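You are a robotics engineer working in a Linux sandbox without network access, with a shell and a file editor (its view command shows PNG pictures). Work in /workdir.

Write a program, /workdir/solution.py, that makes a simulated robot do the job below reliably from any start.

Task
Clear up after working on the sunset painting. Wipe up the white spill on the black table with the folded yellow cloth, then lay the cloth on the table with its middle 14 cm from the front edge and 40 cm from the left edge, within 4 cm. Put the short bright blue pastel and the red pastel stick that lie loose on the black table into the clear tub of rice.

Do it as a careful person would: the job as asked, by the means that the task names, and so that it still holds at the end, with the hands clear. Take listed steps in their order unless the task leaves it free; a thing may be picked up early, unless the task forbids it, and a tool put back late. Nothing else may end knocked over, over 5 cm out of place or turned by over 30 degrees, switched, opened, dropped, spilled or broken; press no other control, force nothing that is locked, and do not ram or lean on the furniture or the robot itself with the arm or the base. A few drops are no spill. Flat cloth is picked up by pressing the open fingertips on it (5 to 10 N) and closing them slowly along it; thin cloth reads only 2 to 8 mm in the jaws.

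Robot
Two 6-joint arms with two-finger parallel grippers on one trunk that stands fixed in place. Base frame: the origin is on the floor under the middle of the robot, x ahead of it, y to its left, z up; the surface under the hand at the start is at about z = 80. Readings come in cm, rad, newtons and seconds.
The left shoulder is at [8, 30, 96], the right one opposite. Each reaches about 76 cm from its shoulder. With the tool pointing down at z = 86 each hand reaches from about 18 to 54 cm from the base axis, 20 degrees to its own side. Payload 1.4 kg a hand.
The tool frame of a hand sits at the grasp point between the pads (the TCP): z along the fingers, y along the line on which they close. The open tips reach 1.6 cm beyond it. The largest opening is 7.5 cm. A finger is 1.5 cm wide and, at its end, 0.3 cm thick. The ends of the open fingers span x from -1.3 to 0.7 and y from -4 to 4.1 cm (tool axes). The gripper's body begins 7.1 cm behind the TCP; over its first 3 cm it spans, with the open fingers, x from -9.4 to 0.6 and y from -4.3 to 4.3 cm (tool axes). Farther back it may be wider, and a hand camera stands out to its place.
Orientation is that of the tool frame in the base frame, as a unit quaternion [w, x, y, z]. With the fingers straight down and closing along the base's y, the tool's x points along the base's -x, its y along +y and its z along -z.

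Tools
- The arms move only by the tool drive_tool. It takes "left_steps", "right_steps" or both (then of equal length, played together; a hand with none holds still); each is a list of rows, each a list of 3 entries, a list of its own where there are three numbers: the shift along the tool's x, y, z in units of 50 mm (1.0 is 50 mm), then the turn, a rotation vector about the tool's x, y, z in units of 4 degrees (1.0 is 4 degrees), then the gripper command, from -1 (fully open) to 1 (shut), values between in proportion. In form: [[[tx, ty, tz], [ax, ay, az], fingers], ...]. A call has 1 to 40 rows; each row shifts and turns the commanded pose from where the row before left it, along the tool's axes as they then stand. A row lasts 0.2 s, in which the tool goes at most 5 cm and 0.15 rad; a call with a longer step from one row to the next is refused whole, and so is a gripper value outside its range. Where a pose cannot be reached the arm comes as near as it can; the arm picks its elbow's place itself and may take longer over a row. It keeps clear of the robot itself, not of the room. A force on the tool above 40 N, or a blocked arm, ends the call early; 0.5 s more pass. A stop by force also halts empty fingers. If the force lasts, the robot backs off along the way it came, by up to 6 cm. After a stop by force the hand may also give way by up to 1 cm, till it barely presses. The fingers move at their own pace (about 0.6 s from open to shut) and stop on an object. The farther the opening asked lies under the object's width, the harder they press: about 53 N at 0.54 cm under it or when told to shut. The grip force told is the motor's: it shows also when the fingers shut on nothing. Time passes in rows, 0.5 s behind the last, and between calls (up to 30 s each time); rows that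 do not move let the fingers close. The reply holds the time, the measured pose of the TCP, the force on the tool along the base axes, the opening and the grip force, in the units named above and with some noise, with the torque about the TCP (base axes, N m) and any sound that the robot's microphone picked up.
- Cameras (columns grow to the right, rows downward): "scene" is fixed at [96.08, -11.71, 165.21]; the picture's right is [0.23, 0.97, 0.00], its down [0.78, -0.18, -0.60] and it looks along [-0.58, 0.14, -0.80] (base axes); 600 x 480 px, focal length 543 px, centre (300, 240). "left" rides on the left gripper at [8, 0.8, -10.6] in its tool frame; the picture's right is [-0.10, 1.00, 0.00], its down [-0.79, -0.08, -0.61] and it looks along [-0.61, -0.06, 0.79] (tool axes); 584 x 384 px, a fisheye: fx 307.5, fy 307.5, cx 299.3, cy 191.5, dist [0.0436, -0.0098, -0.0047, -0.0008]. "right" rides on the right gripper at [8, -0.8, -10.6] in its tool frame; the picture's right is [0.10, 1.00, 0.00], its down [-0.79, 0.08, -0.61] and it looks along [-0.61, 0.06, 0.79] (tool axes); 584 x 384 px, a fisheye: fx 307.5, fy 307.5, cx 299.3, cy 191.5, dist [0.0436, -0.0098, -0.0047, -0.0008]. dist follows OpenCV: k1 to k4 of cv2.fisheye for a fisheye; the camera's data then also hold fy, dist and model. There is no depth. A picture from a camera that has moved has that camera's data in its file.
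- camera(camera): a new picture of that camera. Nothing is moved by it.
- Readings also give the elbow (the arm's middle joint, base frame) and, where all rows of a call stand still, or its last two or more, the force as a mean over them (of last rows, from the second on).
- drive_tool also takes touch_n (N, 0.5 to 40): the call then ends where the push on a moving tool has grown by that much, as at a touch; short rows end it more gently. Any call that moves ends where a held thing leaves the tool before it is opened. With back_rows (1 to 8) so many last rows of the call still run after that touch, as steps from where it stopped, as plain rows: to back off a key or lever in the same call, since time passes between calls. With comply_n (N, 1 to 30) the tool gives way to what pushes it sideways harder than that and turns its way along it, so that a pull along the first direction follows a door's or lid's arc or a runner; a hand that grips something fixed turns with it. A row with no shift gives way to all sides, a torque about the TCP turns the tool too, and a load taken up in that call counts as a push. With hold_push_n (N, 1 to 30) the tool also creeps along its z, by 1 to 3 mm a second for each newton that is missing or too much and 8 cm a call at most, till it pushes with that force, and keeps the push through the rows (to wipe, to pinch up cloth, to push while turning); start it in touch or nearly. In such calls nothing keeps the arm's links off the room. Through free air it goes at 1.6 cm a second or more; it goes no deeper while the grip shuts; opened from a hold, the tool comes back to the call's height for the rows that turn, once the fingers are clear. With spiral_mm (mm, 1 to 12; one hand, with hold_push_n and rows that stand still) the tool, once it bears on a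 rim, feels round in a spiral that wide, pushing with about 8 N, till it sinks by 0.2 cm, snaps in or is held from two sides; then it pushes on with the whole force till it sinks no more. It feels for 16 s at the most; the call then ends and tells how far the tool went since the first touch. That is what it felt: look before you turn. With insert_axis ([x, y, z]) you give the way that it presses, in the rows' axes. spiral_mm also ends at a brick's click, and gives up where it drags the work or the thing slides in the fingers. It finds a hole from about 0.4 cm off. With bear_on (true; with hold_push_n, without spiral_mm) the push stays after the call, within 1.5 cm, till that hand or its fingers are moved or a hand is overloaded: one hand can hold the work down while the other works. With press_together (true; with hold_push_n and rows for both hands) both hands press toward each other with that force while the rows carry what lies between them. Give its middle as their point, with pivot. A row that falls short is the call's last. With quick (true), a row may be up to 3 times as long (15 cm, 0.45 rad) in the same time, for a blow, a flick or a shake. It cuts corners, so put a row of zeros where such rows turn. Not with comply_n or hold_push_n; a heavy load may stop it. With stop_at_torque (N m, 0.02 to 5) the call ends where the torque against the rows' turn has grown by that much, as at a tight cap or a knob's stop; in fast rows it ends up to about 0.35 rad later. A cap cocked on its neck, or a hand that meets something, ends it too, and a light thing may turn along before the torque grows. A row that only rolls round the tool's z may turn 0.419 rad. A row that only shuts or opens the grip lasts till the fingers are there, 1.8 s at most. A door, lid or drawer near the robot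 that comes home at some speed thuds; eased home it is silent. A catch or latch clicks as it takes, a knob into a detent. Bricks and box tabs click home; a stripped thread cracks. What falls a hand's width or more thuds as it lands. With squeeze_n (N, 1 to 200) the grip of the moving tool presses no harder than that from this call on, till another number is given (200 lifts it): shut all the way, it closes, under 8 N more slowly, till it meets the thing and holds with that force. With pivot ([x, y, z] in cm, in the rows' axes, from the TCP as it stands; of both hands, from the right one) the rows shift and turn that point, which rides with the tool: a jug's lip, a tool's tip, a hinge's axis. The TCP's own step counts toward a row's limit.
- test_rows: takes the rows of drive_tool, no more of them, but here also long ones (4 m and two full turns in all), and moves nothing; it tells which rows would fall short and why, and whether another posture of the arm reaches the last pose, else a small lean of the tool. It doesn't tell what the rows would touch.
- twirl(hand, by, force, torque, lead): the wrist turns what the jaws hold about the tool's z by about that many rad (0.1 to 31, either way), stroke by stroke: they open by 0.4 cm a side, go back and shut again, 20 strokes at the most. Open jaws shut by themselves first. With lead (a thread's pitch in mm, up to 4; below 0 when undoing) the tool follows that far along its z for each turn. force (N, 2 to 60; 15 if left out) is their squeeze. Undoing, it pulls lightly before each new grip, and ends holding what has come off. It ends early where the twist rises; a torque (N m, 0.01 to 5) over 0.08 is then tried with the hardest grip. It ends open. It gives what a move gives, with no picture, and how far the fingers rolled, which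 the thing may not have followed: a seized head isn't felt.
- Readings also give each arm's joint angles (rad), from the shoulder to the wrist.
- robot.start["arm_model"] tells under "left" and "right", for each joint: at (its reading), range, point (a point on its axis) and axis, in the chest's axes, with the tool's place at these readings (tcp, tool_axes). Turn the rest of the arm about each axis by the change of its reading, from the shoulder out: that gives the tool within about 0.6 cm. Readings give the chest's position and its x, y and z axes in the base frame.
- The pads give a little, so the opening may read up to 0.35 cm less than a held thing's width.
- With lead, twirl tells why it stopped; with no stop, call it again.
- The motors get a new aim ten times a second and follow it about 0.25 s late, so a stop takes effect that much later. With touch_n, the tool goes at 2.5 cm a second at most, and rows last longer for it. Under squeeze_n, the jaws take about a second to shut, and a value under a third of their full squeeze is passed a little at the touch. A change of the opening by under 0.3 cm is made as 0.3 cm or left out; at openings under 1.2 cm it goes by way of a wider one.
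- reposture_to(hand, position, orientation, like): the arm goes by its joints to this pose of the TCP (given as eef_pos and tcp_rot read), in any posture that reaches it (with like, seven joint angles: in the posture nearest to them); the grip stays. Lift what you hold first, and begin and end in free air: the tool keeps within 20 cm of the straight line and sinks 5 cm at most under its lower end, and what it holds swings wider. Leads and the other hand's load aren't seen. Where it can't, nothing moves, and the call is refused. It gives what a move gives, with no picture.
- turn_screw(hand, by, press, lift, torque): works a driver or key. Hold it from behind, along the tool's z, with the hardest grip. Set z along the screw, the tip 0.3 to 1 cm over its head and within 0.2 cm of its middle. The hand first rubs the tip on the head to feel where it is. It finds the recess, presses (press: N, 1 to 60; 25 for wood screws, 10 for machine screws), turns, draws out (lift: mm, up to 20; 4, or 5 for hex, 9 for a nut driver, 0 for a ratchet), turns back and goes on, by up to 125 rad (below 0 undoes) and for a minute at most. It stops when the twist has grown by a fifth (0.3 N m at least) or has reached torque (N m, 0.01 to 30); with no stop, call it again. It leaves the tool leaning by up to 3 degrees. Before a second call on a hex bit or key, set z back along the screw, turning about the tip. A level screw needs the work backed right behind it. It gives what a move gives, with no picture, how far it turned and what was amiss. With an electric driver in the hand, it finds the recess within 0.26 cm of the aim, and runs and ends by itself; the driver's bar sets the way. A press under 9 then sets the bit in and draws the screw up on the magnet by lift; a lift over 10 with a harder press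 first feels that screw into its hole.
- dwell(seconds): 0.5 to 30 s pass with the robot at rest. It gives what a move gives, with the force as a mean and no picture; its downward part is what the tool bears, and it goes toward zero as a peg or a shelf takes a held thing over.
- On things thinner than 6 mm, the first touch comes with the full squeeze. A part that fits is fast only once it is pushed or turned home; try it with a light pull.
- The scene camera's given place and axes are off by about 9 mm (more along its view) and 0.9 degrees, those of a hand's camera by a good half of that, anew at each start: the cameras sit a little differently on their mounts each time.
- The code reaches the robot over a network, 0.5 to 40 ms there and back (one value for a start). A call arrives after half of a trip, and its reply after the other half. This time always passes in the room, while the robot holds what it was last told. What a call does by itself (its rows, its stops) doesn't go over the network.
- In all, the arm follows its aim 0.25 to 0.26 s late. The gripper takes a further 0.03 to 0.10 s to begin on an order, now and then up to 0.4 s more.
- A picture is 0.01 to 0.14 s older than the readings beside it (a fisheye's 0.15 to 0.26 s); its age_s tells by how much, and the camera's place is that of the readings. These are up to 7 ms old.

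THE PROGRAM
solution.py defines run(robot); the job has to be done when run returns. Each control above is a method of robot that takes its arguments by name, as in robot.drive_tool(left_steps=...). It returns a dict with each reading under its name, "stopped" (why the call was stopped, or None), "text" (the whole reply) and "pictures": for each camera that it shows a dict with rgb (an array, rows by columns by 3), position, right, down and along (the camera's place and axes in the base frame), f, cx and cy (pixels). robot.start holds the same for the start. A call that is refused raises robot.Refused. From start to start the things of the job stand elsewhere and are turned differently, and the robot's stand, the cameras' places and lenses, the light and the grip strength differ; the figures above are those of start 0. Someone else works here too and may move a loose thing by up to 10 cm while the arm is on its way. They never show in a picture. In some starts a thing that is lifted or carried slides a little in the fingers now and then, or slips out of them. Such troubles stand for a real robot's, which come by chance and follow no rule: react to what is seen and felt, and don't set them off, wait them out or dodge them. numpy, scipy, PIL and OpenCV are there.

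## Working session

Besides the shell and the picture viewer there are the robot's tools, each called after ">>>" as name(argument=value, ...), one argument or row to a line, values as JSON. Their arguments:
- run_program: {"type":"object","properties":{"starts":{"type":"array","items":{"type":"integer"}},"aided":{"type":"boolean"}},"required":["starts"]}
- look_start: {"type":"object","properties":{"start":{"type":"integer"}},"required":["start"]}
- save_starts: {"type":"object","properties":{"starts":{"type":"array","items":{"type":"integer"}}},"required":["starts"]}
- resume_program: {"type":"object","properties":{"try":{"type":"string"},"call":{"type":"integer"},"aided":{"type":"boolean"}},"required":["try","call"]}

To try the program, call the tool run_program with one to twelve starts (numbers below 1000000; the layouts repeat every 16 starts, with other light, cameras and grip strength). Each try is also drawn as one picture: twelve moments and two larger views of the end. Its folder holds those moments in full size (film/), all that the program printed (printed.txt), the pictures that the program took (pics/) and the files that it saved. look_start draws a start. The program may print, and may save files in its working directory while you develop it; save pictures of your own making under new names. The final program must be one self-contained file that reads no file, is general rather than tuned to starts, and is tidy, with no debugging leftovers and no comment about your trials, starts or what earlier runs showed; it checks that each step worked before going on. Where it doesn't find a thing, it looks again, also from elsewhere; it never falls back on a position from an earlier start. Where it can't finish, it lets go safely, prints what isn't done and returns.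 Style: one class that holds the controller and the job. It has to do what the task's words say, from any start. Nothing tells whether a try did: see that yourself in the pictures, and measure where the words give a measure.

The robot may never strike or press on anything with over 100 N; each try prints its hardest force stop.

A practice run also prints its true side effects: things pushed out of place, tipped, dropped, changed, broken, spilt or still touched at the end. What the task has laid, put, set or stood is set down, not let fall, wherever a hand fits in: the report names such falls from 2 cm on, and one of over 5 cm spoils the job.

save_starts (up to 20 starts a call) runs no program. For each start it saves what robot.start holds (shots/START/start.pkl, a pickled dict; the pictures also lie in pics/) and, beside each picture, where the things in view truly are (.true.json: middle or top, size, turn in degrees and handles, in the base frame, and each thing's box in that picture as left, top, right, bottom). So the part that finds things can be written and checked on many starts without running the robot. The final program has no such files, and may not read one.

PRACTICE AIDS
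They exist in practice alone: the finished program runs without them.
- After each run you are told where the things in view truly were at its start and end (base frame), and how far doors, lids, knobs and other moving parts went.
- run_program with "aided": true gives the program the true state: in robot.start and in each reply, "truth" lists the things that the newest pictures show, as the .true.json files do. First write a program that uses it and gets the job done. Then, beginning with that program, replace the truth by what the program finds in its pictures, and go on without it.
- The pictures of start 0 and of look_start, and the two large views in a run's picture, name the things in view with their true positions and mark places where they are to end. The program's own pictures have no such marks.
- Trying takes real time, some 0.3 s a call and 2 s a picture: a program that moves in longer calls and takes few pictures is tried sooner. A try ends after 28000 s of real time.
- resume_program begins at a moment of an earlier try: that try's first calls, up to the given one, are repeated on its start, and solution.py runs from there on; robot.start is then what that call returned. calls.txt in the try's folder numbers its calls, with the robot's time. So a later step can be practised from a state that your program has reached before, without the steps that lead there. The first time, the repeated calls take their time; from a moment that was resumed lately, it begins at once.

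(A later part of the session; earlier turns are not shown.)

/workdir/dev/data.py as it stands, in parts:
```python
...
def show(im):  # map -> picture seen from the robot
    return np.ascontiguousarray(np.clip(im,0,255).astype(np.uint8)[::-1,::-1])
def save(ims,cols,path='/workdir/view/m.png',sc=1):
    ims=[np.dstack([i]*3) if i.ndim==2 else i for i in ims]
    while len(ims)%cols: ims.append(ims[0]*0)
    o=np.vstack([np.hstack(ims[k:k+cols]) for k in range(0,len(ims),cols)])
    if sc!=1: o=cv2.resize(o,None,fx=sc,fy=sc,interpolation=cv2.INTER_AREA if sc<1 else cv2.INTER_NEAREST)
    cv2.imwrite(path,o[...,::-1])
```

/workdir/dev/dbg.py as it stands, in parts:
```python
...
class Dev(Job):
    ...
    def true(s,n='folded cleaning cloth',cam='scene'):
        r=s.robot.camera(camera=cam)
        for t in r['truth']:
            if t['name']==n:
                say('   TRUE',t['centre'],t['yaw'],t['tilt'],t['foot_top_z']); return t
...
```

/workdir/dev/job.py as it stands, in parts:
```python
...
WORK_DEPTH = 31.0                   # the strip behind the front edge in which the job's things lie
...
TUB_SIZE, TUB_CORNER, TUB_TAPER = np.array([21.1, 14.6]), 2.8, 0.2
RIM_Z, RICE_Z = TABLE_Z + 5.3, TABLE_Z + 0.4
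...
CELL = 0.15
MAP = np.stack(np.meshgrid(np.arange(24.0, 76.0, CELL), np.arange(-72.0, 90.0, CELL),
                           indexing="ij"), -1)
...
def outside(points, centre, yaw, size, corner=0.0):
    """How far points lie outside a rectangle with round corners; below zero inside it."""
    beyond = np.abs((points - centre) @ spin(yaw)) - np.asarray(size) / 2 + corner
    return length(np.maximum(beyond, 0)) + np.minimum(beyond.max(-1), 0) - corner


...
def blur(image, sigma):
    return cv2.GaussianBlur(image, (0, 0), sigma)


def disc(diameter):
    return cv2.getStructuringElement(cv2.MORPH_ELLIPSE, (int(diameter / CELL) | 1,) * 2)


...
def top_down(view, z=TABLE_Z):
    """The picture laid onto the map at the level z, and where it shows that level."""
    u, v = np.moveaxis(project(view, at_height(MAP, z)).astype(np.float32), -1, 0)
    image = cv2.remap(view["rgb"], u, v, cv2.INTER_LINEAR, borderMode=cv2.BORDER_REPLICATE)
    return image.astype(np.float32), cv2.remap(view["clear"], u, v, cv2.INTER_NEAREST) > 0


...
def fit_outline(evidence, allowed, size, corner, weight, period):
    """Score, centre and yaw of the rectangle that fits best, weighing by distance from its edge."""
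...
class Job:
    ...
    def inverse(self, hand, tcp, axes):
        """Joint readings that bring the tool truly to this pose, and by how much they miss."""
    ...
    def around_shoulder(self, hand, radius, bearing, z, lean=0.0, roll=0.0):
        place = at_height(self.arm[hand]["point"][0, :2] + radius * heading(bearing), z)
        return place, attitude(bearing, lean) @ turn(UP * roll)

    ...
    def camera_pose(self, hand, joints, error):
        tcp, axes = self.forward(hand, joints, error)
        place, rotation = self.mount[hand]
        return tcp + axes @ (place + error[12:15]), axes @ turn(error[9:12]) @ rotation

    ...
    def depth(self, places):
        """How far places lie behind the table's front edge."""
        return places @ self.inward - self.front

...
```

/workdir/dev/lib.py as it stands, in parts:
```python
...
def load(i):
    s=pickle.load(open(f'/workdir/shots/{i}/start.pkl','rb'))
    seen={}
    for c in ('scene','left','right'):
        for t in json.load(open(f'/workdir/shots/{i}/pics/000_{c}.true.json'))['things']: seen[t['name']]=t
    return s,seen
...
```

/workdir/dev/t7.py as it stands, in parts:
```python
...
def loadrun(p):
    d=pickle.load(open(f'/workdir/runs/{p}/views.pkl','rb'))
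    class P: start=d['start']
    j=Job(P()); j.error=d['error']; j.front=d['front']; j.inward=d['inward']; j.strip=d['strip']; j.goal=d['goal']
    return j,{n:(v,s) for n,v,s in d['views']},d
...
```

```bash
cd /workdir; cat dev/trace.py; cat dev/t7.py; cat dev/data.py; cat dev/mont.py; ls runs; ls runs/015_start0
```

```text
# ======== development trace ========
import time as _t, pickle as _p
np.set_printoptions(precision=1, suppress=True, linewidth=200)
_LOG=open('log.txt','w')
def say(*a): print(*a,file=_LOG,flush=True)
_N={'cloth':'folded cleaning cloth','tub':'rice tub','blue':'cobalt pastel','red':'scarlet pastel'}
_TRUE={}
def _upd(j,r):
    for t in r.get('truth',[]) or []:
        if 'centre' not in t: continue
        o=_TRUE.get(t['name'])
        if o is not None and t['name']!=_N['cloth'] and (length(np.subtract(o['centre'],t['centre']))>(0.25 if t['name'] not in (_N['blue'],_N['red']) else 99) or (t['name'] not in (_N['blue'],_N['red']) and abs(wrap(o['yaw']-t['yaw'],360))>5)):
            say('  !! moved',t['name'],o['centre'],o['yaw'],'->',t['centre'],t['yaw'])
        _TRUE[t['name']]=t
def _tr(n):
    t=_TRUE.get(_N.get(n)); return (t['centre'],t['yaw'],t['tilt']) if t else ''
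class _R:
    def __init__(s,r): s.r=r; s.start=r.start; s.Refused=r.Refused; s.n=0
    def camera(s,**k): x=s.r.camera(**k); s.n+=1; _upd(None,x); return x
    def drive_tool(s,**k):
        x=s.r.drive_tool(**k); s.n+=1; _upd(None,x)
        if x['stopped']: say('  STOP call',s.n,x['stopped'][:160])
        return x
def _wrap(name,after):
    f=getattr(Job,name)
    def g(s,*a,**k):
        t0=_t.process_time(); r=f(s,*a,**k)
        say('%d %.0fs'%(s.robot.n,s.state['clock']),name,*after(s,r,*a),*(['cpu %.1f'%(_t.process_time()-t0)] if _t.process_time()-t0>2.5 else [])); return r
    setattr(Job,name,g)
def _att(ax): return None if ax is None else np.array([np.degrees(np.arctan2(-ax[0,1],ax[1,1])),np.degrees(np.arcsin(-ax[2,0])),np.degrees(np.arcsin(ax[2,1]))])
_wrap('measure_table',lambda s,r,v:('front %.1f'%s.front,'angle %.1f'%np.degrees(np.arctan2(*s.inward[::-1])),'goal',s.goal))
_wrap('detect',lambda s,r,n,v:(n,v[0]['camera'],*( (s.seen[n][0],round(np.degrees(s.seen[n][1]))) if r else ('NONE',)),'| true',_tr(n)))
_wrap('residue',lambda s,r,sp:(r,))
_wrap('plan_grasp',lambda s,r,h,c:(h,c,_att(r)))
_wrap('plan_release',lambda s,r,c,room:(c,r and r[0],r and _att(r[1])))
_wrap('touch_down',lambda s,r,h,z:('level %.2f'%s.tip_level(h),'lowest %.2f'%z,'tcp',s.pose(h)[0],'F',s.state[h+'_force']))
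_wrap('grip',lambda s,r,h,g:(h,g,'->',s.state[h+'_finger_gap'],s.state[h+'_grasp_force'],_tr('blue'),_tr('red')))
_wrap('pick_up',lambda s,r,h,c:(h,c,r,_tr(c)))
_wrap('attempt',lambda s,r,t,*a:(t,r,s.undone))
_VIEWS=[]
_look=Job.look
def _l(s,c):
    v=_look(s,c); _VIEWS.append((s.robot.n,v,dict(s.seen))); return v
Job.look=_l
def run(robot):
    _upd(None,robot.start)
    j=Job(_R(robot))
    try: j.run()
    finally:
        _p.dump(dict(start=robot.start,views=_VIEWS,error=j.error,front=j.front,inward=j.inward,strip=j.strip,goal=j.goal),open('views.pkl','wb'))
        say('END',{n:_tr(n) for n in _N})
from data import *
from job import *
def loadrun(p):
    d=pickle.load(open(f'/workdir/runs/{p}/views.pkl','rb'))
    class P: start=d['start']
    j=Job(P()); j.error=d['error']; j.front=d['front']; j.inward=d['inward']; j.strip=d['strip']; j.goal=d['goal']
    return j,{n:(v,s) for n,v,s in d['views']},d
if __name__=='__main__':
    j,V,d=loadrun('015_start0'); print(list(V))
    ims=[np.clip(V[n][0]['rgb']*1.3,0,255).astype(np.uint8) for n in (33,148,187,129,200,134)]
    v=V[33][0]
    for p in project(v,np.array([[x,73,80] for x in range(38,80,3)],float)): cv2.circle(ims[0],tuple(p.astype(int)),1,(255,0,0),-1)
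    v,s=V[129]; tub=(np.array([47.4,-30.3]),np.radians(159)); room=room_on_rice(v,tub)
    m=(room<0)&(outside(MAP,*tub,TUB_SIZE,TUB_CORNER)<0)
    for p in project(v,at_height(MAP[m][::3],80.9)): cv2.circle(ims[3],tuple(p.astype(int)),0,(0,255,0),-1)
    save(ims,3)
import sys,pickle,glob,numpy as np,cv2
sys.path.insert(0,'/workdir/dev')
np.set_printoptions(precision=2, suppress=True, linewidth=200)
def sets():
    for f in sorted(glob.glob('/workdir/runs/013_start*/cal.pkl')+glob.glob('/workdir/runs/014_start*/cal.pkl'),key=lambda f:int(f.split('start')[1].split('/')[0])):
        d=pickle.load(open(f,'rb')); d['n']=int(f.split('start')[1].split('/')[0]); d['truth']={t['name']:t for t in d['start']['truth']}
        yield d
def show(im):  # map -> picture seen from the robot
    return np.ascontiguousarray(np.clip(im,0,255).astype(np.uint8)[::-1,::-1])
def save(ims,cols,path='/workdir/view/m.png',sc=1):
    ims=[np.dstack([i]*3) if i.ndim==2 else i for i in ims]
    while len(ims)%cols: ims.append(ims[0]*0)
    o=np.vstack([np.hstack(ims[k:k+cols]) for k in range(0,len(ims),cols)])
    if sc!=1: o=cv2.resize(o,None,fx=sc,fy=sc,interpolation=cv2.INTER_AREA if sc<1 else cv2.INTER_NEAREST)
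    cv2.imwrite(path,o[...,::-1])
import sys,cv2,numpy as np,glob,os
# usage: mont.py out cols scale files...
out,cols,sc=sys.argv[1],int(sys.argv[2]),float(sys.argv[3])
ims=[]
for f in sys.argv[4:]:
    im=cv2.imread(f); im=cv2.resize(im,None,fx=sc,fy=sc,interpolation=cv2.INTER_AREA if sc<1 else cv2.INTER_CUBIC)
    cv2.putText(im,os.path.basename(f)[:-4],(3,14),0,0.5,(0,0,255),1); ims.append(im)
H=max(i.shape[0] for i in ims);W=max(i.shape[1] for i in ims)
rows=(len(ims)+cols-1)//cols
o=np.zeros((H*rows,W*cols,3),np.uint8)
for k,i in enumerate(ims): o[k//cols*H:k//cols*H+i.shape[0],k%cols*W:k%cols*W+i.shape[1]]=i
cv2.imwrite(out,o)
002_start1
003_start0
004_start0
005_start0
005_start4
005_start9
006_start0
007_start0
008_start0
009_start0
010_start0
011_start0
012_start0
013_start1
013_start11
013_start12
013_start2
013_start3
013_start5
013_start6
013_start8
015_start0
x014_start0
calls.txt
film
film.png
log.txt
pics
printed.txt
solution.py
views.pkl
```

```bash
cd /workdir; sed -n 338,730p dev/job.py
```

```text
        fit = least_squares(miss, np.clip(guess, low + 0.01, high - 0.01), bounds=(low, high),
                            xtol=1e-4, ftol=1e-4, max_nfev=30)
        return fit.x, length(fit.fun)

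    def reaches(self, hand, tcp, axes):
        return self.inverse(hand, tcp, axes)[1] < 0.1

    def from_shoulder(self, hand, place):
        return np.asarray(place)[..., :2] - self.arm[hand]["point"][0, :2]

    def bearing(self, hand, place):
        offset = self.from_shoulder(hand, place)
        return np.arctan2(offset[..., 1], offset[..., 0])

    def around_shoulder(self, hand, radius, bearing, z, lean=0.0, roll=0.0):
        place = at_height(self.arm[hand]["point"][0, :2] + radius * heading(bearing), z)
        return place, attitude(bearing, lean) @ turn(UP * roll)

    def stand(self, hand, radius, inward_degrees, z, lean_degrees=0, roll_degrees=0):
        """Moves to this distance from the shoulder, so many degrees toward the robot's middle."""
        bearing, lean, roll = np.radians([-SIDE[hand] * inward_degrees, lean_degrees, roll_degrees])
        self.move(hand, *self.around_shoulder(hand, radius, bearing, z, lean, roll))

    # ---- Motion ----

    def row(self, hand, shift=(0, 0, 0), rotation=(0, 0, 0)):
        return [[float(v) / 5 for v in shift], [float(np.degrees(v)) / 4 for v in rotation],
                float(np.clip(1 - 2 * self.gap[hand] / MAX_GAP, -1, 1))]

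    def drive(self, hand, rows, **options):
        """Plays the rows; False if the robot stopped on the way."""
        for first in range(0, len(rows), 40):
            reply = self.robot.drive_tool(**{hand + "_steps": rows[first:first + 40]}, **options)
            self.state.update(reply)
            if reply["stopped"]:
                self.aim[hand] = self.read_pose(hand)
                return False
        return True

    def steer(self, hand, aims, step, rest):
        """Leads the commanded pose through these poses, given as the arm reads them."""
        rows = []
        tcp, axes = self.aim[hand]
        for next_tcp, next_axes in aims:
            shift, rotation = next_tcp - tcp, turn_vector(axes.T @ next_axes)
            count = int(max(length(shift) / step, length(rotation) / 0.12)) + 1
            for _ in range(count):
                rows.append(self.row(hand, axes.T @ shift / count, rotation / count))
                axes = axes @ turn(rotation / count)
            tcp = next_tcp
        self.aim[hand] = tcp, axes
        return self.drive(hand, rows + [self.row(hand)] * rest)

    def move(self, hand, tcp, axes, step=3.0, rest=1):
        """Goes to a true pose; a wide roll goes by way of the wrist's middle, clear of its stops."""
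        joints = self.inverse(hand, tcp, axes)[0]
        path = [joints]
        if abs(joints[5] - self.joints(hand)[5]) > 1.7:
            path = np.linspace(self.joints(hand), joints, 5)[1:]
        return self.steer(hand, [self.forward(hand, at) for at in path], step, rest)

    def move_tips(self, hand, xy, z, axes, step=3.0):
        return self.move(hand, tcp_over(xy, z, axes, self.gap[hand]), axes, step)

    def nudge(self, hand, shift, step=1.0):
        tcp, axes = self.aim[hand]
        return self.steer(hand, [(tcp + shift, axes)], step, 1)

    def settle(self, hand, tcp):
        """Makes up for what the joints' friction leaves of a move, in x and y."""
        for _ in range(4):
            miss = (tcp - self.pose(hand)[0]) * [1, 1, 0]
            if length(miss) < 0.2 or not self.nudge(hand, miss):
                break

    def tip_level(self, hand):
        tcp, axes = self.pose(hand)
        return tcp[2] - tcp_over(np.zeros(2), 0, axes, self.gap[hand])[2]

    def touch_down(self, hand, lowest):
        """Sinks in small steps till the hand stays behind its command, or the tips are at lowest."""
        behind = 0.0
        while behind < 0.35 and self.tip_level(hand) > lowest + 0.1:
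            level = self.tip_level(hand)
            drop = min(0.35, level - lowest + 0.05)
            if not self.nudge(hand, -drop * UP):
                break
            short = drop - (level - self.tip_level(hand))
            behind = behind + short if short > drop / 2 else 0.0

    def rise(self, hand, z):
        """Lifts the fingertips straight up to the level z, if they are lower."""
        tcp, axes = self.pose(hand)
        gain = z - self.tip_level(hand)
        return gain < 0.5 or self.move(hand, tcp + gain * UP, axes, step=1.5)

    def grip(self, hand, gap, **options):
        self.gap[hand] = gap
        self.drive(hand, [self.row(hand)] * 7, **options)

    def holds(self, hand):
        return self.gap[hand] == 0 and self.state[hand + "_finger_gap"] > 0.5

    def park(self, hand):
        if length(self.from_shoulder(hand, self.pose(hand)[0])) > 24:
            self.rise(hand, RIM_Z + 4)
            self.stand(hand, 22, -25, 97)

    # ---- Cameras ----

    @staticmethod
    def read_view(picture):
        axes = np.column_stack([picture["right"], picture["down"], picture["along"]])
        return {**picture, "rgb": np.ascontiguousarray(picture["rgb"]),
                "clear": np.ones(picture["rgb"].shape[:2], np.uint8),
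                "position": np.array(picture["position"], float),
                "axes": Rotation.from_matrix(axes).as_matrix()}

    def camera_pose(self, hand, joints, error):
        tcp, axes = self.forward(hand, joints, error)
        place, rotation = self.mount[hand]
        return tcp + axes @ (place + error[12:15]), axes @ turn(error[9:12]) @ rotation

    def correct(self, view):
        """Sets the pose of a view's camera to what the calibration says."""
        if view["camera"] == "scene":
            position, axes = view["given"]
            view["position"] = position + self.scene_error[3:]
            view["axes"] = turn(self.scene_error[:3]) @ axes
        else:
            hand = view["camera"]
            view["position"], view["axes"] = self.camera_pose(hand, view["joints"], self.error[hand])

    def mask_gripper(self, view, hand):
        in_tool = {**view, "position": self.mount[hand][0], "axes": self.mount[hand][1]}
        gap = self.state[hand + "_finger_gap"]
        parts = [np.vstack([finger(side, gap, np.arange(0, 8.5)), finger(side, gap + 1, [5, 8])])
                 for side in (-1, 1)]
        parts.append(np.array(list(product((0.6, -3), np.linspace(-6, 6, 5), (-6.8, -9)))))
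        for part in parts:
            pixels = project(in_tool, part).astype(np.int32)
            cv2.fillConvexPoly(view["clear"], cv2.convexHull(pixels[pixels[:, 0] > -1e3]), 0)
        view["clear"] = cv2.erode(view["clear"], np.ones((21, 21), np.uint8), borderValue=1)

    def look(self, camera):
        view = self.read_view(self.robot.camera(camera=camera)["pictures"][camera])
        view.update(camera=camera, given=(view["position"], view["axes"]))
        if camera != "scene":
            view["joints"] = self.joints(camera)
            self.mask_gripper(view, camera)
        self.correct(view)
        return view

    def overview(self):
        for hand in HANDS:
            self.park(hand)
        return self.look("scene")

    def watch(self, hand, place):
        """A picture of this place from well above the table."""
        distance = length(self.from_shoulder(hand, place))
        lean = np.clip(1.5 * (distance - 46), 0, 22)
        radius = np.clip(distance - 7 - 0.35 * lean, 25, 38 + 0.4 * lean)
        self.park(OTHER[hand])
        self.rise(hand, RIM_Z + 3)
        self.move(hand, *self.around_shoulder(hand, radius, self.bearing(hand, place), 96,
                                              np.radians(lean)), rest=2)
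        return self.look(hand)

    def calibrate(self, scene, views):
        """Fits the errors of both arms and all cameras so that their pictures of the wood agree."""
        reference, _ = wood_grain(scene, np.inf)
        links = [(view, common_rays(view, scene, reference)) for view in views]
        links = [(view, *rays) for view, rays in links if rays is not None]
        arm_spread = np.repeat([0.05, 0.05, 1.0, 0.007, 0.3], 3)
        spread = np.r_[np.repeat([0.016, 0.9], 3), arm_spread, arm_spread]

        def split(scaled):
            values = scaled * spread
            return values[:6], {"left": values[6:21], "right": values[21:]}

        def misfit(scaled):
            scene_error, error = split(scaled)
            position = scene["given"][0] + scene_error[3:]
            axes = turn(scene_error[:3]) @ scene["given"][1]
            terms = [scaled]
            for view, rays, scene_rays in links:
                hand, joints = view["camera"], view["joints"]
                spots = meet_table(*self.camera_pose(hand, joints, error[hand]), rays)
                terms.append((spots - meet_table(position, axes, scene_rays)).ravel() / 0.4)
                terms.append(self.forward(hand, joints, error[hand])[0]
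                             - self.forward(hand, joints)[0])
            return np.concatenate(terms)

        fit = least_squares(misfit, np.zeros(len(spread)), loss="soft_l1", max_nfev=25)
        self.scene_error, self.error = split(fit.x)
        for view in [scene] + views:
            self.correct(view)

    # ---- Finding things ----

    def depth(self, places):
        """How far places lie behind the table's front edge."""
        return places @ self.inward - self.front

    def off_tub(self, places):
        if "tub" not in self.seen:
            return np.full(places.shape[:-1], np.inf)
        return outside(places, *self.seen["tub"], TUB_SIZE, TUB_CORNER)

    def detect_cloth(self, view):
        image, shown = top_down(view, CLOTH_TOP - 0.6)
        red, green, blue = np.moveaxis(image, -1, 0)
        bright = np.clip((green - 90) / 35, -1, 1)
        yellow = np.where(blue < 0.7 * green, 1, np.where(green > 225, 0.6, -1))
        evidence = np.where(bright > 0, bright * yellow, bright) * shown
        score, centre, yaw = fit_outline(evidence, self.strip & (self.depth(MAP) < WORK_DEPTH - 3),
                                         CLOTH_SIZE, 0.5, lambda d: (d < 0) * 2.0 - (d < 1.5),
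                                         np.pi / 2)
        return (score, centre, yaw) if score > 0.55 else None

    def detect_tub(self, view):
        """The pale line of the tub's rim, round something lighter than the table."""
        image, shown = top_down(view, RIM_Z - 0.1)
        grey = blur(image.mean(-1), 0.8)
        ridge = cv2.morphologyEx(np.log(grey + 15), cv2.MORPH_TOPHAT, disc(1.8))
        shown = cv2.erode(shown.astype(np.uint8), disc(1.2)) > 0
        score, centre, yaw = fit_outline(
            np.tanh(ridge / 0.12) * shown, self.strip & (self.depth(MAP) < WORK_DEPTH - 5),
            TUB_SIZE, TUB_CORNER,
            lambda d: np.exp(-(d / 0.35 + 1) ** 2) - np.exp(-((d + 0.35) / 0.8) ** 2) / 2, np.pi)
        inside = shown & (outside(MAP, centre, yaw, TUB_SIZE, TUB_CORNER) < 0)
        if score < 0.13 or inside.sum() * CELL ** 2 < 0.35 * TUB_SIZE.prod():
            return None
        table = np.percentile(grey[shown & self.strip], 25)
        return (score, centre, yaw) if np.median(grey[inside]) > 1.3 * table else None

    def detect_spill(self, view):
        """A white patch with dark table all round it."""
        image, shown = top_down(view)
        white = shown & (image[..., 1] > 150) & (image[..., 2] > 0.66 * image[..., 1])
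        white = cv2.morphologyEx(white.astype(np.uint8), cv2.MORPH_OPEN, disc(1.8)) > 0
        pools = []
        for places in blobs(white):
            if not (8 < len(places) * CELL ** 2 < 150 and on_map(self.strip, places).all()):
                continue
            low, high = places.min(0), places.max(0)
            around = np.abs(outside(MAP, (low + high) / 2, 0, high - low, 2) - 1.2) < 0.6
            dark = (shown & (image[..., 1] < 115))[around].mean()
            if dark > 0.6 and self.off_tub(places).min() > 1:
                pools.append((dark, (low + high) / 2, 0.0))
        return max(pools, key=lambda pool: pool[0], default=None)

    def detect_pastel(self, view, colour):
        """The stick of this colour and size on the table, outside the tub."""
        level = TABLE_Z + PASTEL_WIDTH / 2
        image, shown = top_down(view, level)
        shown = cv2.erode(shown.astype(np.uint8), disc(0.5)) > 0
        found = []
        for places in blobs(pastel_colour(image, colour) & shown & self.strip):
            centre = places.mean(0)
            if len(places) * CELL ** 2 < 0.4 * PASTEL_LENGTH[colour] * PASTEL_WIDTH:
                continue
            if self.off_tub(centre) < 0:
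                continue
            # A slanting view draws a round stick out along the line of sight.
            slant = (centre - view["position"][:2]) / (view["position"][2] - level)
            spread = np.cov(places.T) - np.outer(slant, slant) * PASTEL_WIDTH ** 2 / 14
            variances, directions = np.linalg.eigh(spread)
            extent = np.sqrt(12 * variances.clip(0))
            misfit = np.abs(extent - [PASTEL_WIDTH, PASTEL_LENGTH[colour]]).sum()
            if misfit < 2.6:
                found.append((-misfit - 0.3 * length(slant), centre,
                              np.arctan2(directions[1, 1], directions[0, 1])))
        if colour in self.seen:
            return min(found, key=lambda f: length(f[1] - self.seen[colour][0]), default=None)
        return max(found, key=lambda f: f[0], default=None)

    def detect(self, name, views):
        """Notes the best sighting of a thing in these views; False if there is none."""
        if name in PASTEL_LENGTH:
            sightings = [self.detect_pastel(view, name) for view in views]
        else:
            detector = {"cloth": self.detect_cloth, "tub": self.detect_tub,
                        "spill": self.detect_spill}[name]
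            sightings = [detector(view) for view in views]
        sightings = [sighting for sighting in sightings if sighting is not None]
        if sightings:
            self.seen[name] = max(sightings, key=lambda sighting: sighting[0])[1:]
        return bool(sightings)

    def search_views(self):
        """Pictures of the whole strip, taken one by one as they are needed."""
        yield self.overview()
        for hand in HANDS:
            for y in (0, 20, 40, 55):
                yield self.watch(hand, [self.front + 15, SIDE[hand] * y])

    def find(self, name, hand):
        """A close picture of the thing, looked for where it was and then everywhere."""
        elsewhere = self.search_views()
        expected = name in self.seen
        for _ in range(6):
            if not expected and not any(self.detect(name, [view]) for view in elsewhere):
                break
            place = self.seen[name][0]
            view = self.watch(hand, place)
            expected = self.detect(name, [view])
            if expected and length(self.seen[name][0] - place) < 9:
                return view
        raise RuntimeError(f"the {name}{' pastel' * (name in PASTEL_LENGTH)} can't be found")

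    def measure_table(self, views):
        """The strip behind the front edge, and the cloth's place from the front and left edges."""
        front = table_edge(views, MAP[..., 0] < 50, np.radians(np.arange(-8, 8.1, 0.5)))
        if front is None:
            raise RuntimeError("the table's front edge can't be found")
        angle, self.front = front
        self.inward = heading(angle)
        self.strip = (self.depth(MAP) > -1) & (self.depth(MAP) < WORK_DEPTH)
        for stand in ((40, -35, 96, 15, -45), (44, -25, 94, 20, -30), (36, -55, 96, 10, -20)):
            self.stand("left", *stand)
            left = table_edge([self.look("left")], (self.depth(MAP) > 1) & (MAP[..., 1] > 52),
                              [angle - np.pi / 2])
            if left is not None:
                self.goal = (self.inward * (self.front + GOAL_FROM_FRONT)
                             + heading(left[0]) * (left[1] + GOAL_FROM_LEFT))
                self.strip &= MAP @ heading(left[0]) > left[1]
                return

    def survey(self):
        for hand in HANDS:
            tcp, axes = self.pose(hand)
            self.move(hand, tcp + [-3, 0, 6], axes)
        scene = self.overview()
        views = []
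        for hand in HANDS:
            for stand in ((32, -25, 96), (34, 10, 96), (44, 25, 90, 0, 45), (52, 25, 90, 20),
                          (44, 25, 90, 0, -45), (36, 35, 95)):
                self.stand(hand, *stand)
                views.append(self.look(hand))
            self.park(hand)
        self.calibrate(scene, views)
        self.measure_table([scene] + views)
        self.detect("cloth", [scene] + views[:2])
        self.detect("tub", [scene] + views[6:8])
        for name in ("spill", *PASTEL_LENGTH):
            self.detect(name, [scene] + views)

    # ---- The cloth ----

    def press_along(self, path):
        """Presses the shut fingers lightly on the cloth and draws them along the path."""
        bearing = self.bearing("left", np.mean(path, axis=0))
        axes = attitude(bearing, STROKE_LEAN)
        self.gap["left"] = 0.0
        self.park("right")
        if not self.move_tips("left", path[0], CLOTH_TOP + 3, axes):
            return
        # Under the load the leaning fingers give way outward by about a centimetre.
        tcps = [tcp_over(place - heading(bearing) * min(index + 0.3, 1),
                         CLOTH_TOP - self.press_depth, axes, 0) for index, place in enumerate(path)]
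        aims = [self.forward("left", self.inverse("left", tcp, axes)[0]) for tcp in tcps]
        self.steer("left", aims, step=1.0, rest=2)
        self.rise("left", CLOTH_TOP + 4)

    def stroke(self, target):
        """The fingers slip on the cloth: it follows about half of their way, at times all of it."""
        centre = self.seen["cloth"][0]
        distance = length(target - centre)
        travel = (target - centre) / distance * min(1.2 * distance + 2, 16)
        path = centre + np.array([-travel / 4, 3 * travel / 4])
        too_far = length(self.from_shoulder("left", path)).max() - STROKE_REACH
        self.press_along(path - heading(self.bearing("left", centre)) * np.clip(too_far, 0, 3.5))

    def slide_cloth(self, target, tolerance):
        """Slides the cloth to the target, short of the things at the back of the strip."""
        for attempt in range(20):
            centre = self.seen["cloth"][0]
            distance = length(target - centre)
            if distance < tolerance * (1 if attempt < 12 else 2):
                return
            aim = target - self.inward * np.clip((distance - 8) / 4, 0, 1.5)
            behind = self.depth(centre) - self.depth(aim)
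            self.stroke(centre - self.inward * behind if behind > 4 else aim)
            self.find("cloth", "left")
            if distance > 3 and length(self.seen["cloth"][0] - centre) < 0.6:
                self.press_depth = min(self.press_depth + 0.5, 3.0)
        raise RuntimeError("the cloth doesn't follow the hand")

    def off_cloth(self, places, centres):
        """How far places lie from the cloth, as it is turned now, at any of these centres."""
        yaw = self.seen["cloth"][1]
```

```bash
cd /workdir; cat runs/015_start0/log.txt
```

```text
33 46s measure_table front 38.1 angle 0.0 goal [52.1 34.3]
33 46s detect cloth scene [48.6 29.4] 3 | true ([48.8, 29.3, 81.0], -176.0, 0)
33 46s detect tub scene [ 47.4 -30.3] 159 | true ([47.4, -30.0, 82.6], -21.0, 0)
33 46s detect spill scene [55.   3.5] 0 | true 
33 46s detect blue scene [ 40.5 -12.6] 80 | true ([40.7, -12.4, 80.6], -100.0, 0)
33 46s detect red scene [ 53.3 -11.7] 172 | true ([53.5, -11.7, 80.6], 172.0, 0)
33 46s attempt the whole job True {} cpu 10.5
35 54s detect cloth left [48.6 29.4] 3 | true ([48.8, 29.3, 81.0], -176.0, 0)
37 56s detect tub scene [ 47.4 -30.3] 159 | true ([47.4, -30.0, 82.6], -21.0, 0)
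37 56s detect blue scene [ 40.5 -12.5] 80 | true ([40.7, -12.4, 80.6], -100.0, 0)
37 56s detect red scene [ 53.3 -11.7] 172 | true ([53.5, -11.7, 80.6], 172.0, 0)
43 70s detect cloth left [49.5 21.9] 9 | true ([50.1, 21.6, 81.0], -172.0, 0)
49 82s detect cloth left [50.7 16.5] 15 | true ([51.2, 15.8, 81.0], -167.0, 0)
55 94s detect cloth left [51.6 11.4] 21 | true ([52.1, 11.0, 81.0], -163.0, 0)
61 105s detect cloth left [52.8  8.1] 21 | true ([53.1, 7.6, 81.0], -162.0, 0)
67 115s detect cloth left [53.1  6.3] 18 | true ([53.3, 6.0, 81.0], -162.0, 0)
73 124s detect cloth left [53.1  5.7] 21 | true ([53.4, 5.2, 81.0], -161.0, 0)
79 134s detect cloth left [53.1  5.1] 21 | true ([53.3, 4.5, 81.0], -161.0, 0)
86 151s detect cloth left [53.4 11.4] 18 | true ([53.7, 11.2, 81.0], -162.0, 0)
92 163s detect cloth left [51.9 17.7] 15 | true ([52.3, 17.6, 81.0], -165.0, 0)
98 174s detect cloth left [51.9 21.9] 12 | true ([52.3, 21.7, 81.0], -168.0, 0)
100 176s residue None
100 176s attempt wiping up the spill True {} cpu 4.3
102 178s detect cloth left [51.9 22.2] 12 | true ([52.3, 21.7, 81.0], -168.0, 0)
108 190s detect cloth left [51.6 29.7] 12 | true ([52.1, 29.3, 81.0], -169.0, 0)
114 200s detect cloth left [51.9 31.5] 9 | true ([52.3, 31.2, 81.0], -171.0, 0)
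120 210s detect cloth left [51.9 32.7] 9 | true ([52.5, 32.5, 81.0], -172.0, 0)
126 220s detect cloth left [52.2 33.6] 9 | true ([52.6, 33.2, 81.0], -173.0, 0)
126 220s attempt laying the cloth at its place True {}
129 224s detect tub right [ 47.4 -30.3] 159 | true ([47.4, -30.0, 82.6], -21.0, 0)
131 227s detect blue right [ 40.7 -12.6] 80 | true ([40.7, -12.4, 80.6], -100.0, 0)
131 227s plan_grasp right blue [79.5 -0.   0. ]
131 227s plan_grasp right blue [79.5 -0.   0. ]
134 231s detect blue right [ 40.6 -12.5] 80 | true ([40.7, -12.4, 80.6], -100.0, 0)
142 239s touch_down level 80.14 lowest 78.50 tcp [ 40.6 -12.7  81.8] F [1.9, 0.0, 4.9]
143 243s grip right 0.0 -> 1.33 10.8 ([40.1, -12.3, 80.6], -99.0, 0) ([53.5, -11.7, 80.6], 172.0, 0)
145 245s pick_up right blue True ([45.2, -12.1, 83.9], -100.0, 15)
145 245s plan_release blue [ 42.  -25.6] [-53.    0.1   0.5]
148 252s detect tub right NONE | true ([47.4, -30.0, 82.6], -21.0, 0)
150 256s detect tub right [ 47.4 -30.3] 159 | true ([47.4, -30.0, 82.6], -21.0, 0)
161 268s touch_down level 80.74 lowest 80.69 tcp [ 42.3 -25.4  82.4] F [0.2, -0.3, 3.9]
162 270s grip right 2.3 -> 2.33 0.0 ([42.3, -25.4, 81.5], 134.0, 5) ([53.5, -11.7, 80.6], 172.0, 0)
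165 275s detect tub right [ 47.4 -30.6] 159 | true ([47.4, -30.0, 82.6], -21.0, 0)
165 275s attempt putting away the blue pastel True {} cpu 4.2
167 277s detect tub right [ 47.4 -30.6] 159 | true ([47.4, -30.0, 82.6], -21.0, 0)
169 280s detect red right [ 53.6 -11.8] 173 | true ([53.5, -11.7, 80.6], 172.0, 0)
169 280s plan_grasp right red [-7.4 10.   0. ]
169 280s plan_grasp right red [-7.4 10.   0. ]
172 283s detect red right [ 53.5 -12. ] 172 | true ([53.5, -11.7, 80.6], 172.0, 0)
181 292s touch_down level 80.02 lowest 78.50 tcp [ 53.2 -12.1  81.7] F [2.1, 1.9, 3.0]
182 296s grip right 0.0 -> 1.37 9.8 ([42.2, -25.5, 81.5], 137.0, 4) ([53.5, -11.7, 80.6], 173.0, 0)
184 298s pick_up right red True ([53.1, -11.8, 82.6], 173.0, 1)
184 298s plan_release red [ 46.9 -28.3] [ 4.7 10.1  0.1]
187 303s detect tub right [ 47.4 -30.3] 159 | true ([47.4, -30.0, 82.6], -21.0, 0)
195 311s touch_down level 81.36 lowest 80.57 tcp [ 46.6 -28.3  83.1] F [1.2, 0.3, 4.7]
196 313s grip right 2.3 -> 2.26 0.1 ([42.2, -25.5, 81.5], 137.0, 4) ([46.7, -28.0, 81.9], -175.0, 3)
200 317s detect tub right [ 47.4 -30.3] 159 | true ([47.4, -30.0, 82.6], -21.0, 0)
200 317s attempt putting away the red pastel True {} cpu 3.5
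202 320s detect tub scene [ 47.1 -30. ] 159 | true ([47.4, -30.0, 82.6], -21.0, 0)
202 320s detect blue scene NONE | true ([42.2, -25.5, 81.5], 137.0, 3)
202 320s detect red scene NONE | true ([46.7, -28.0, 81.9], -175.0, 3)
204 323s detect cloth left [52.2 33.6] 6 | true ([52.6, 33.2, 81.0], -173.0, 0)
204 323s attempt laying the cloth at its place True {}
END {'cloth': ([52.6, 33.2, 81.0], -173.0, 0), 'tub': ([47.4, -30.0, 82.6], -21.0, 0), 'blue': ([42.2, -25.5, 81.5], 137.0, 3), 'red': ([46.7, -28.0, 81.9], -175.0, 4)}
```

```bash
cd /workdir/dev; cat > t8.py <<'E'
from t7 import *
j,V,d=loadrun('015_start0')
for n in (148,150,187,129):
    view=V[n][0]
    image, shown = top_down(view, RIM_Z - 0.1)
    grey = blur(image.mean(-1), 0.8)
    ridge = cv2.morphologyEx(np.log(grey + 15), cv2.MORPH_TOPHAT, disc(1.8))
    shown = cv2.erode(shown.astype(np.uint8), disc(1.2)) > 0
    score, centre, yaw = fit_outline(np.tanh(ridge / 0.12) * shown, j.strip & (j.depth(MAP) < WORK_DEPTH - 5),TUB_SIZE, TUB_CORNER,
            lambda d: np.exp(-(d / 0.35 + 1) ** 2) - np.exp(-((d + 0.35) / 0.8) ** 2) / 2, np.pi)
    inside = shown & (outside(MAP, centre, yaw, TUB_SIZE, TUB_CORNER) < 0)
    print(n,score,centre,np.degrees(yaw),inside.sum()*CELL**2/TUB_SIZE.prod(),np.median(grey[inside]),np.percentile(grey[shown & j.strip], 25))
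    if n==148: save([show(image*shown[...,None])[:, 500:], show(255*np.tanh(ridge / 0.12) * shown)[:,500:]],1)
E
python t8.py
```

```text
148 0.23019536 [ 47.1 -30.3] 159.0 0.2787849769525417 99.57673 43.271988
150 0.2226468 [ 47.4 -30.3] 159.0 0.4224501720444069 100.80505 44.65556
187 0.24275427 [ 47.4 -30.3] 159.0 0.569913328572356 91.39395 40.014954
129 0.2394363 [ 47.4 -30.3] 159.0 0.7836216970719989 108.19536 46.09385
```

View /workdir/view/m.png

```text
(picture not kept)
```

```bash
cd /workdir/dev; cat > t9.py <<'E'
from t7 import *
j,V,d=loadrun('015_start0')
view=V[33][0]
print(view['position'],view['axes'][:,2])
image, shown = top_down(view)
for x in (42,48,55,62,68):
    i=int((x-24)/CELL); k0=int((70+72)/CELL); 
    print(x,[ (round(MAP[i,k,1],1),int(image[i-3:i+4,k].mean())) for k in range(k0,k0+45,2) if shown[i,k]])
# candidates
for stand in ((40,-35,96,15,-45),(46,-55,96,5,-30),(48,-50,93,10,-40),(44,-60,96,0,0),(46,-55,95,10,0),(50,-48,95,20,0)):
    b,l,r=np.radians([-stand[1],stand[3],stand[4]])
    tcp,ax=j.around_shoulder('left',stand[0],b,stand[2],l,r)
    q,m=j.inverse('left',tcp,ax)
    print(stand,tcp,round(m,2),j.camera_pose('left',q,j.error['left'])[0],j.camera_pose('left',q,j.error['left'])[1][:,2])
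E
python t9.py; ls /workdir/shots | head -30; python - <<'E'
import pickle
for n in range(16):
    try: s=pickle.load(open(f'/workdir/shots/{n}/start.pkl','rb'))
    except Exception as e: print(n,e); continue
    import json,glob
    t={x['name']:x for f in glob.glob(f'/workdir/shots/{n}/pics/*scene.true.json') for x in (lambda d: d if isinstance(d,list) else d.get('things',d))(json.load(open(f)))}
    if n==0: print(list(t))
    print(n,[(k[:6],v.get('centre') or v.get('top')) for k,v in t.items() if 'table' in k or k in('folded cleaning cloth','rice tub','cobalt pastel','scarlet pastel')])
E
```

```text
[ 34.38  43.82 104.06] [ 0.33  0.69 -0.64]
42 [(np.float64(69.9), 49), (np.float64(70.2), 48), (np.float64(70.5), 50), (np.float64(70.8), 51), (np.float64(71.1), 51), (np.float64(71.4), 53), (np.float64(71.7), 54), (np.float64(72.0), 52), (np.float64(72.3), 50), (np.float64(72.6), 51), (np.float64(72.9), 55), (np.float64(73.2), 59), (np.float64(73.5), 59), (np.float64(73.8), 58), (np.float64(74.1), 61), (np.float64(74.4), 75), (np.float64(74.7), 85), (np.float64(75.0), 84), (np.float64(75.3), 84), (np.float64(75.6), 84), (np.float64(75.9), 88), (np.float64(76.2), 99), (np.float64(76.5), 105)]
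48 [(np.float64(69.9), 56), (np.float64(70.2), 55), (np.float64(70.5), 54), (np.float64(70.8), 55), (np.float64(71.1), 53), (np.float64(71.4), 51), (np.float64(71.7), 49), (np.float64(72.0), 48), (np.float64(72.3), 46), (np.float64(72.6), 46), (np.float64(72.9), 47), (np.float64(73.2), 48), (np.float64(73.5), 47), (np.float64(73.8), 44), (np.float64(74.1), 53), (np.float64(74.4), 104), (np.float64(74.7), 134), (np.float64(75.0), 135), (np.float64(75.3), 135), (np.float64(75.6), 136), (np.float64(75.9), 136), (np.float64(76.2), 138), (np.float64(76.5), 139)]
55 [(np.float64(69.9), 45), (np.float64(70.2), 44), (np.float64(70.5), 42), (np.float64(70.8), 44), (np.float64(71.1), 47), (np.float64(71.4), 48), (np.float64(71.7), 48), (np.float64(72.0), 48), (np.float64(72.3), 50), (np.float64(72.6), 50), (np.float64(72.9), 50), (np.float64(73.2), 49), (np.float64(73.5), 50), (np.float64(73.8), 48), (np.float64(74.1), 58), (np.float64(74.4), 104), (np.float64(74.7), 147), (np.float64(75.0), 148), (np.float64(75.3), 146), (np.float64(75.6), 145), (np.float64(75.9), 146), (np.float64(76.2), 147), (np.float64(76.5), 147)]
62 []
68 []
(40, -35, 96, 15, -45) [38.76 52.93 96.  ] 0.0 [ 34.58  44.08 103.99] [ 0.32  0.7  -0.64]
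(46, -55, 96, 5, -30) [32.37 67.67 96.  ] 0.0 [ 30.31  59.31 105.25] [ 0.15  0.66 -0.74]
(48, -50, 93, 10, -40) [36.84 66.76 93.  ] 0.0 [ 34.89  57.74 101.63] [ 0.14  0.71 -0.69]
(44, -60, 96, 0, 0) [27.99 68.1  96.  ] 0.64 [ 23.06  61.35 105.47] [ 0.37  0.52 -0.77]
(46, -55, 95, 10, 0) [32.37 67.67 95.  ] 0.0 [ 26.25  60.51 103.42] [ 0.47  0.57 -0.67]
(50, -48, 95, 20, 0) [39.45 67.15 95.  ] 0.0 [ 31.61  59.8  101.66] [ 0.61  0.59 -0.53]
0
1
10
11
12
13
14
15
2
3
4
5
6
7
8
9
['folded cleaning cloth', 'work table', 'cobalt pastel', 'rice tub', 'scarlet pastel', 'lavender pastel', 'terracotta pastel', 'pale green pastel', 'yellow pastel', 'pink pastel', 'brown pastel', 'red pastel', 'orange pastel', 'vermilion pastel', 'mauve pastel', 'slate grey pastel']
0 [('folded', [48.8, 29.3, 81.0]), ('work t', [81.5, 4.6, 80.0]), ('cobalt', [40.7, -12.4, 80.6]), ('rice t', [47.4, -30.0, 82.6]), ('scarle', [53.5, -11.7, 80.6])]
1 [('folded', [47.3, 31.0, 81.0]), ('work t', [76.5, 4.6, 80.0]), ('cobalt', [48.6, -9.6, 80.6]), ('rice t', [47.0, -34.0, 82.6]), ('scarle', [56.5, -7.6, 80.6])]
2 [('folded', [46.9, 18.6, 81.0]), ('work t', [81.5, -0.4, 80.0]), ('cobalt', [47.8, -3.3, 80.6]), ('rice t', [48.4, -40.3, 82.6]), ('scarle', [54.3, -15.2, 80.6])]
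3 [('folded', [44.6, 27.9, 81.0]), ('work t', [76.5, 9.6, 80.0]), ('cobalt', [49.3, -13.2, 80.6]), ('rice t', [48.6, -28.7, 82.6]), ('scarle', [56.0, -10.5, 80.6])]
4 [('folded', [46.1, 26.5, 81.0]), ('work t', [81.5, 4.6, 80.0]), ('cobalt', [54.8, -15.0, 80.6]), ('rice t', [48.1, -33.4, 82.6]), ('scarle', [55.7, -9.1, 80.6])]
5 [('folded', [48.1, 36.8, 81.0]), ('work t', [81.5, 9.6, 80.0]), ('cobalt', [49.2, -2.6, 80.6]), ('rice t', [46.9, -25.7, 82.6]), ('scarle', [54.0, -11.3, 80.6])]
6 [('folded', [48.5, 29.5, 81.0]), ('work t', [81.5, -0.4, 80.0]), ('cobalt', [39.5, -10.9, 80.6]), ('rice t', [52.6, -39.6, 82.6]), ('scarle', [60.7, -24.2, 80.6])]
7 [('folded', [52.9, 17.3, 81.0]), ('work t', [81.5, -0.4, 80.0]), ('cobalt', [46.4, -20.2, 80.6]), ('rice t', [49.1, -35.0, 82.6]), ('scarle', [57.2, -12.3, 80.6])]
8 [('folded', [45.7, 21.6, 81.0]), ('work t', [76.5, -0.4, 80.0]), ('cobalt', [49.5, -26.4, 80.6]), ('rice t', [44.7, -45.7, 82.6]), ('scarle', [51.3, -19.9, 80.6])]
9 [('folded', [52.2, 24.3, 81.0]), ('work t', [81.5, -0.4, 80.0]), ('cobalt', [39.0, -17.6, 80.6]), ('rice t', [49.8, -42.1, 82.6]), ('scarle', [55.7, -12.3, 80.6])]
10 [('folded', [53.2, 32.6, 81.0]), ('work t', [81.5, 4.6, 80.0]), ('cobalt', [39.9, -20.4, 80.6]), ('rice t', [51.2, -37.5, 82.6]), ('scarle', [46.7, -14.0, 80.6])]
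11 [('folded', [49.3, 19.6, 81.0]), ('work t', [81.5, 4.6, 80.0]), ('cobalt', [47.5, -11.3, 80.6]), ('rice t', [47.7, -31.1, 82.6]), ('scarle', [53.4, -11.1, 80.6])]
12 [('folded', [49.4, 29.7, 81.0]), ('work t', [81.5, 4.6, 80.0]), ('cobalt', [41.4, -13.1, 80.6]), ('rice t', [47.8, -35.6, 82.6]), ('scarle', [49.4, -11.8, 80.6])]
13 [('folded', [46.5, 18.6, 81.0]), ('work t', [76.5, -0.4, 80.0]), ('cobalt', [45.3, -16.3, 80.6]), ('rice t', [49.5, -37.5, 82.6]), ('scarle', [40.1, -11.7, 80.6])]
14 [('folded', [47.8, 25.1, 81.0]), ('work t', [76.5, 4.6, 80.0]), ('cobalt', [37.1, -10.3, 80.6]), ('rice t', [48.8, -40.5, 82.6]), ('scarle', [48.1, -8.1, 80.6])]
15 [('folded', [47.5, 29.1, 81.0]), ('work t', [81.5, 4.6, 80.0]), ('cobalt', [45.0, -7.3, 80.6]), ('rice t', [49.3, -37.0, 82.6]), ('scarle', [56.6, -20.8, 80.6])]
```

View /workdir/start0/pics/000_scene.png

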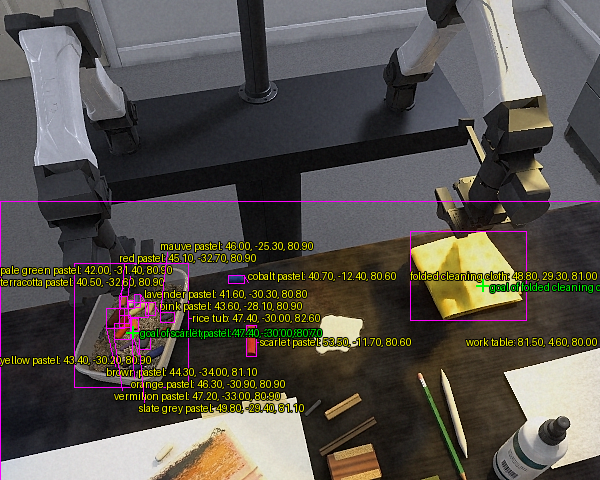

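```bash
cd /workdir/dev; cat > t9.py <<'E'
from t7 import *
j,V,d=loadrun('015_start0')
print(list(V))
ks=[n for n in V if V[n][0]['camera']=='left'][:1]+[33]
save([np.clip(V[n][0]['rgb']*1.3,0,255).astype(np.uint8) for n in ks],2)
E
python t9.py
```

```text
[5, 7, 9, 11, 13, 15, 17, 20, 22, 24, 26, 28, 30, 33, 35, 37, 43, 49, 55, 61, 67, 73, 79, 86, 92, 98, 100, 102, 108, 114, 120, 126, 129, 131, 134, 148, 150, 165, 167, 169, 172, 187, 200, 202, 204]
```

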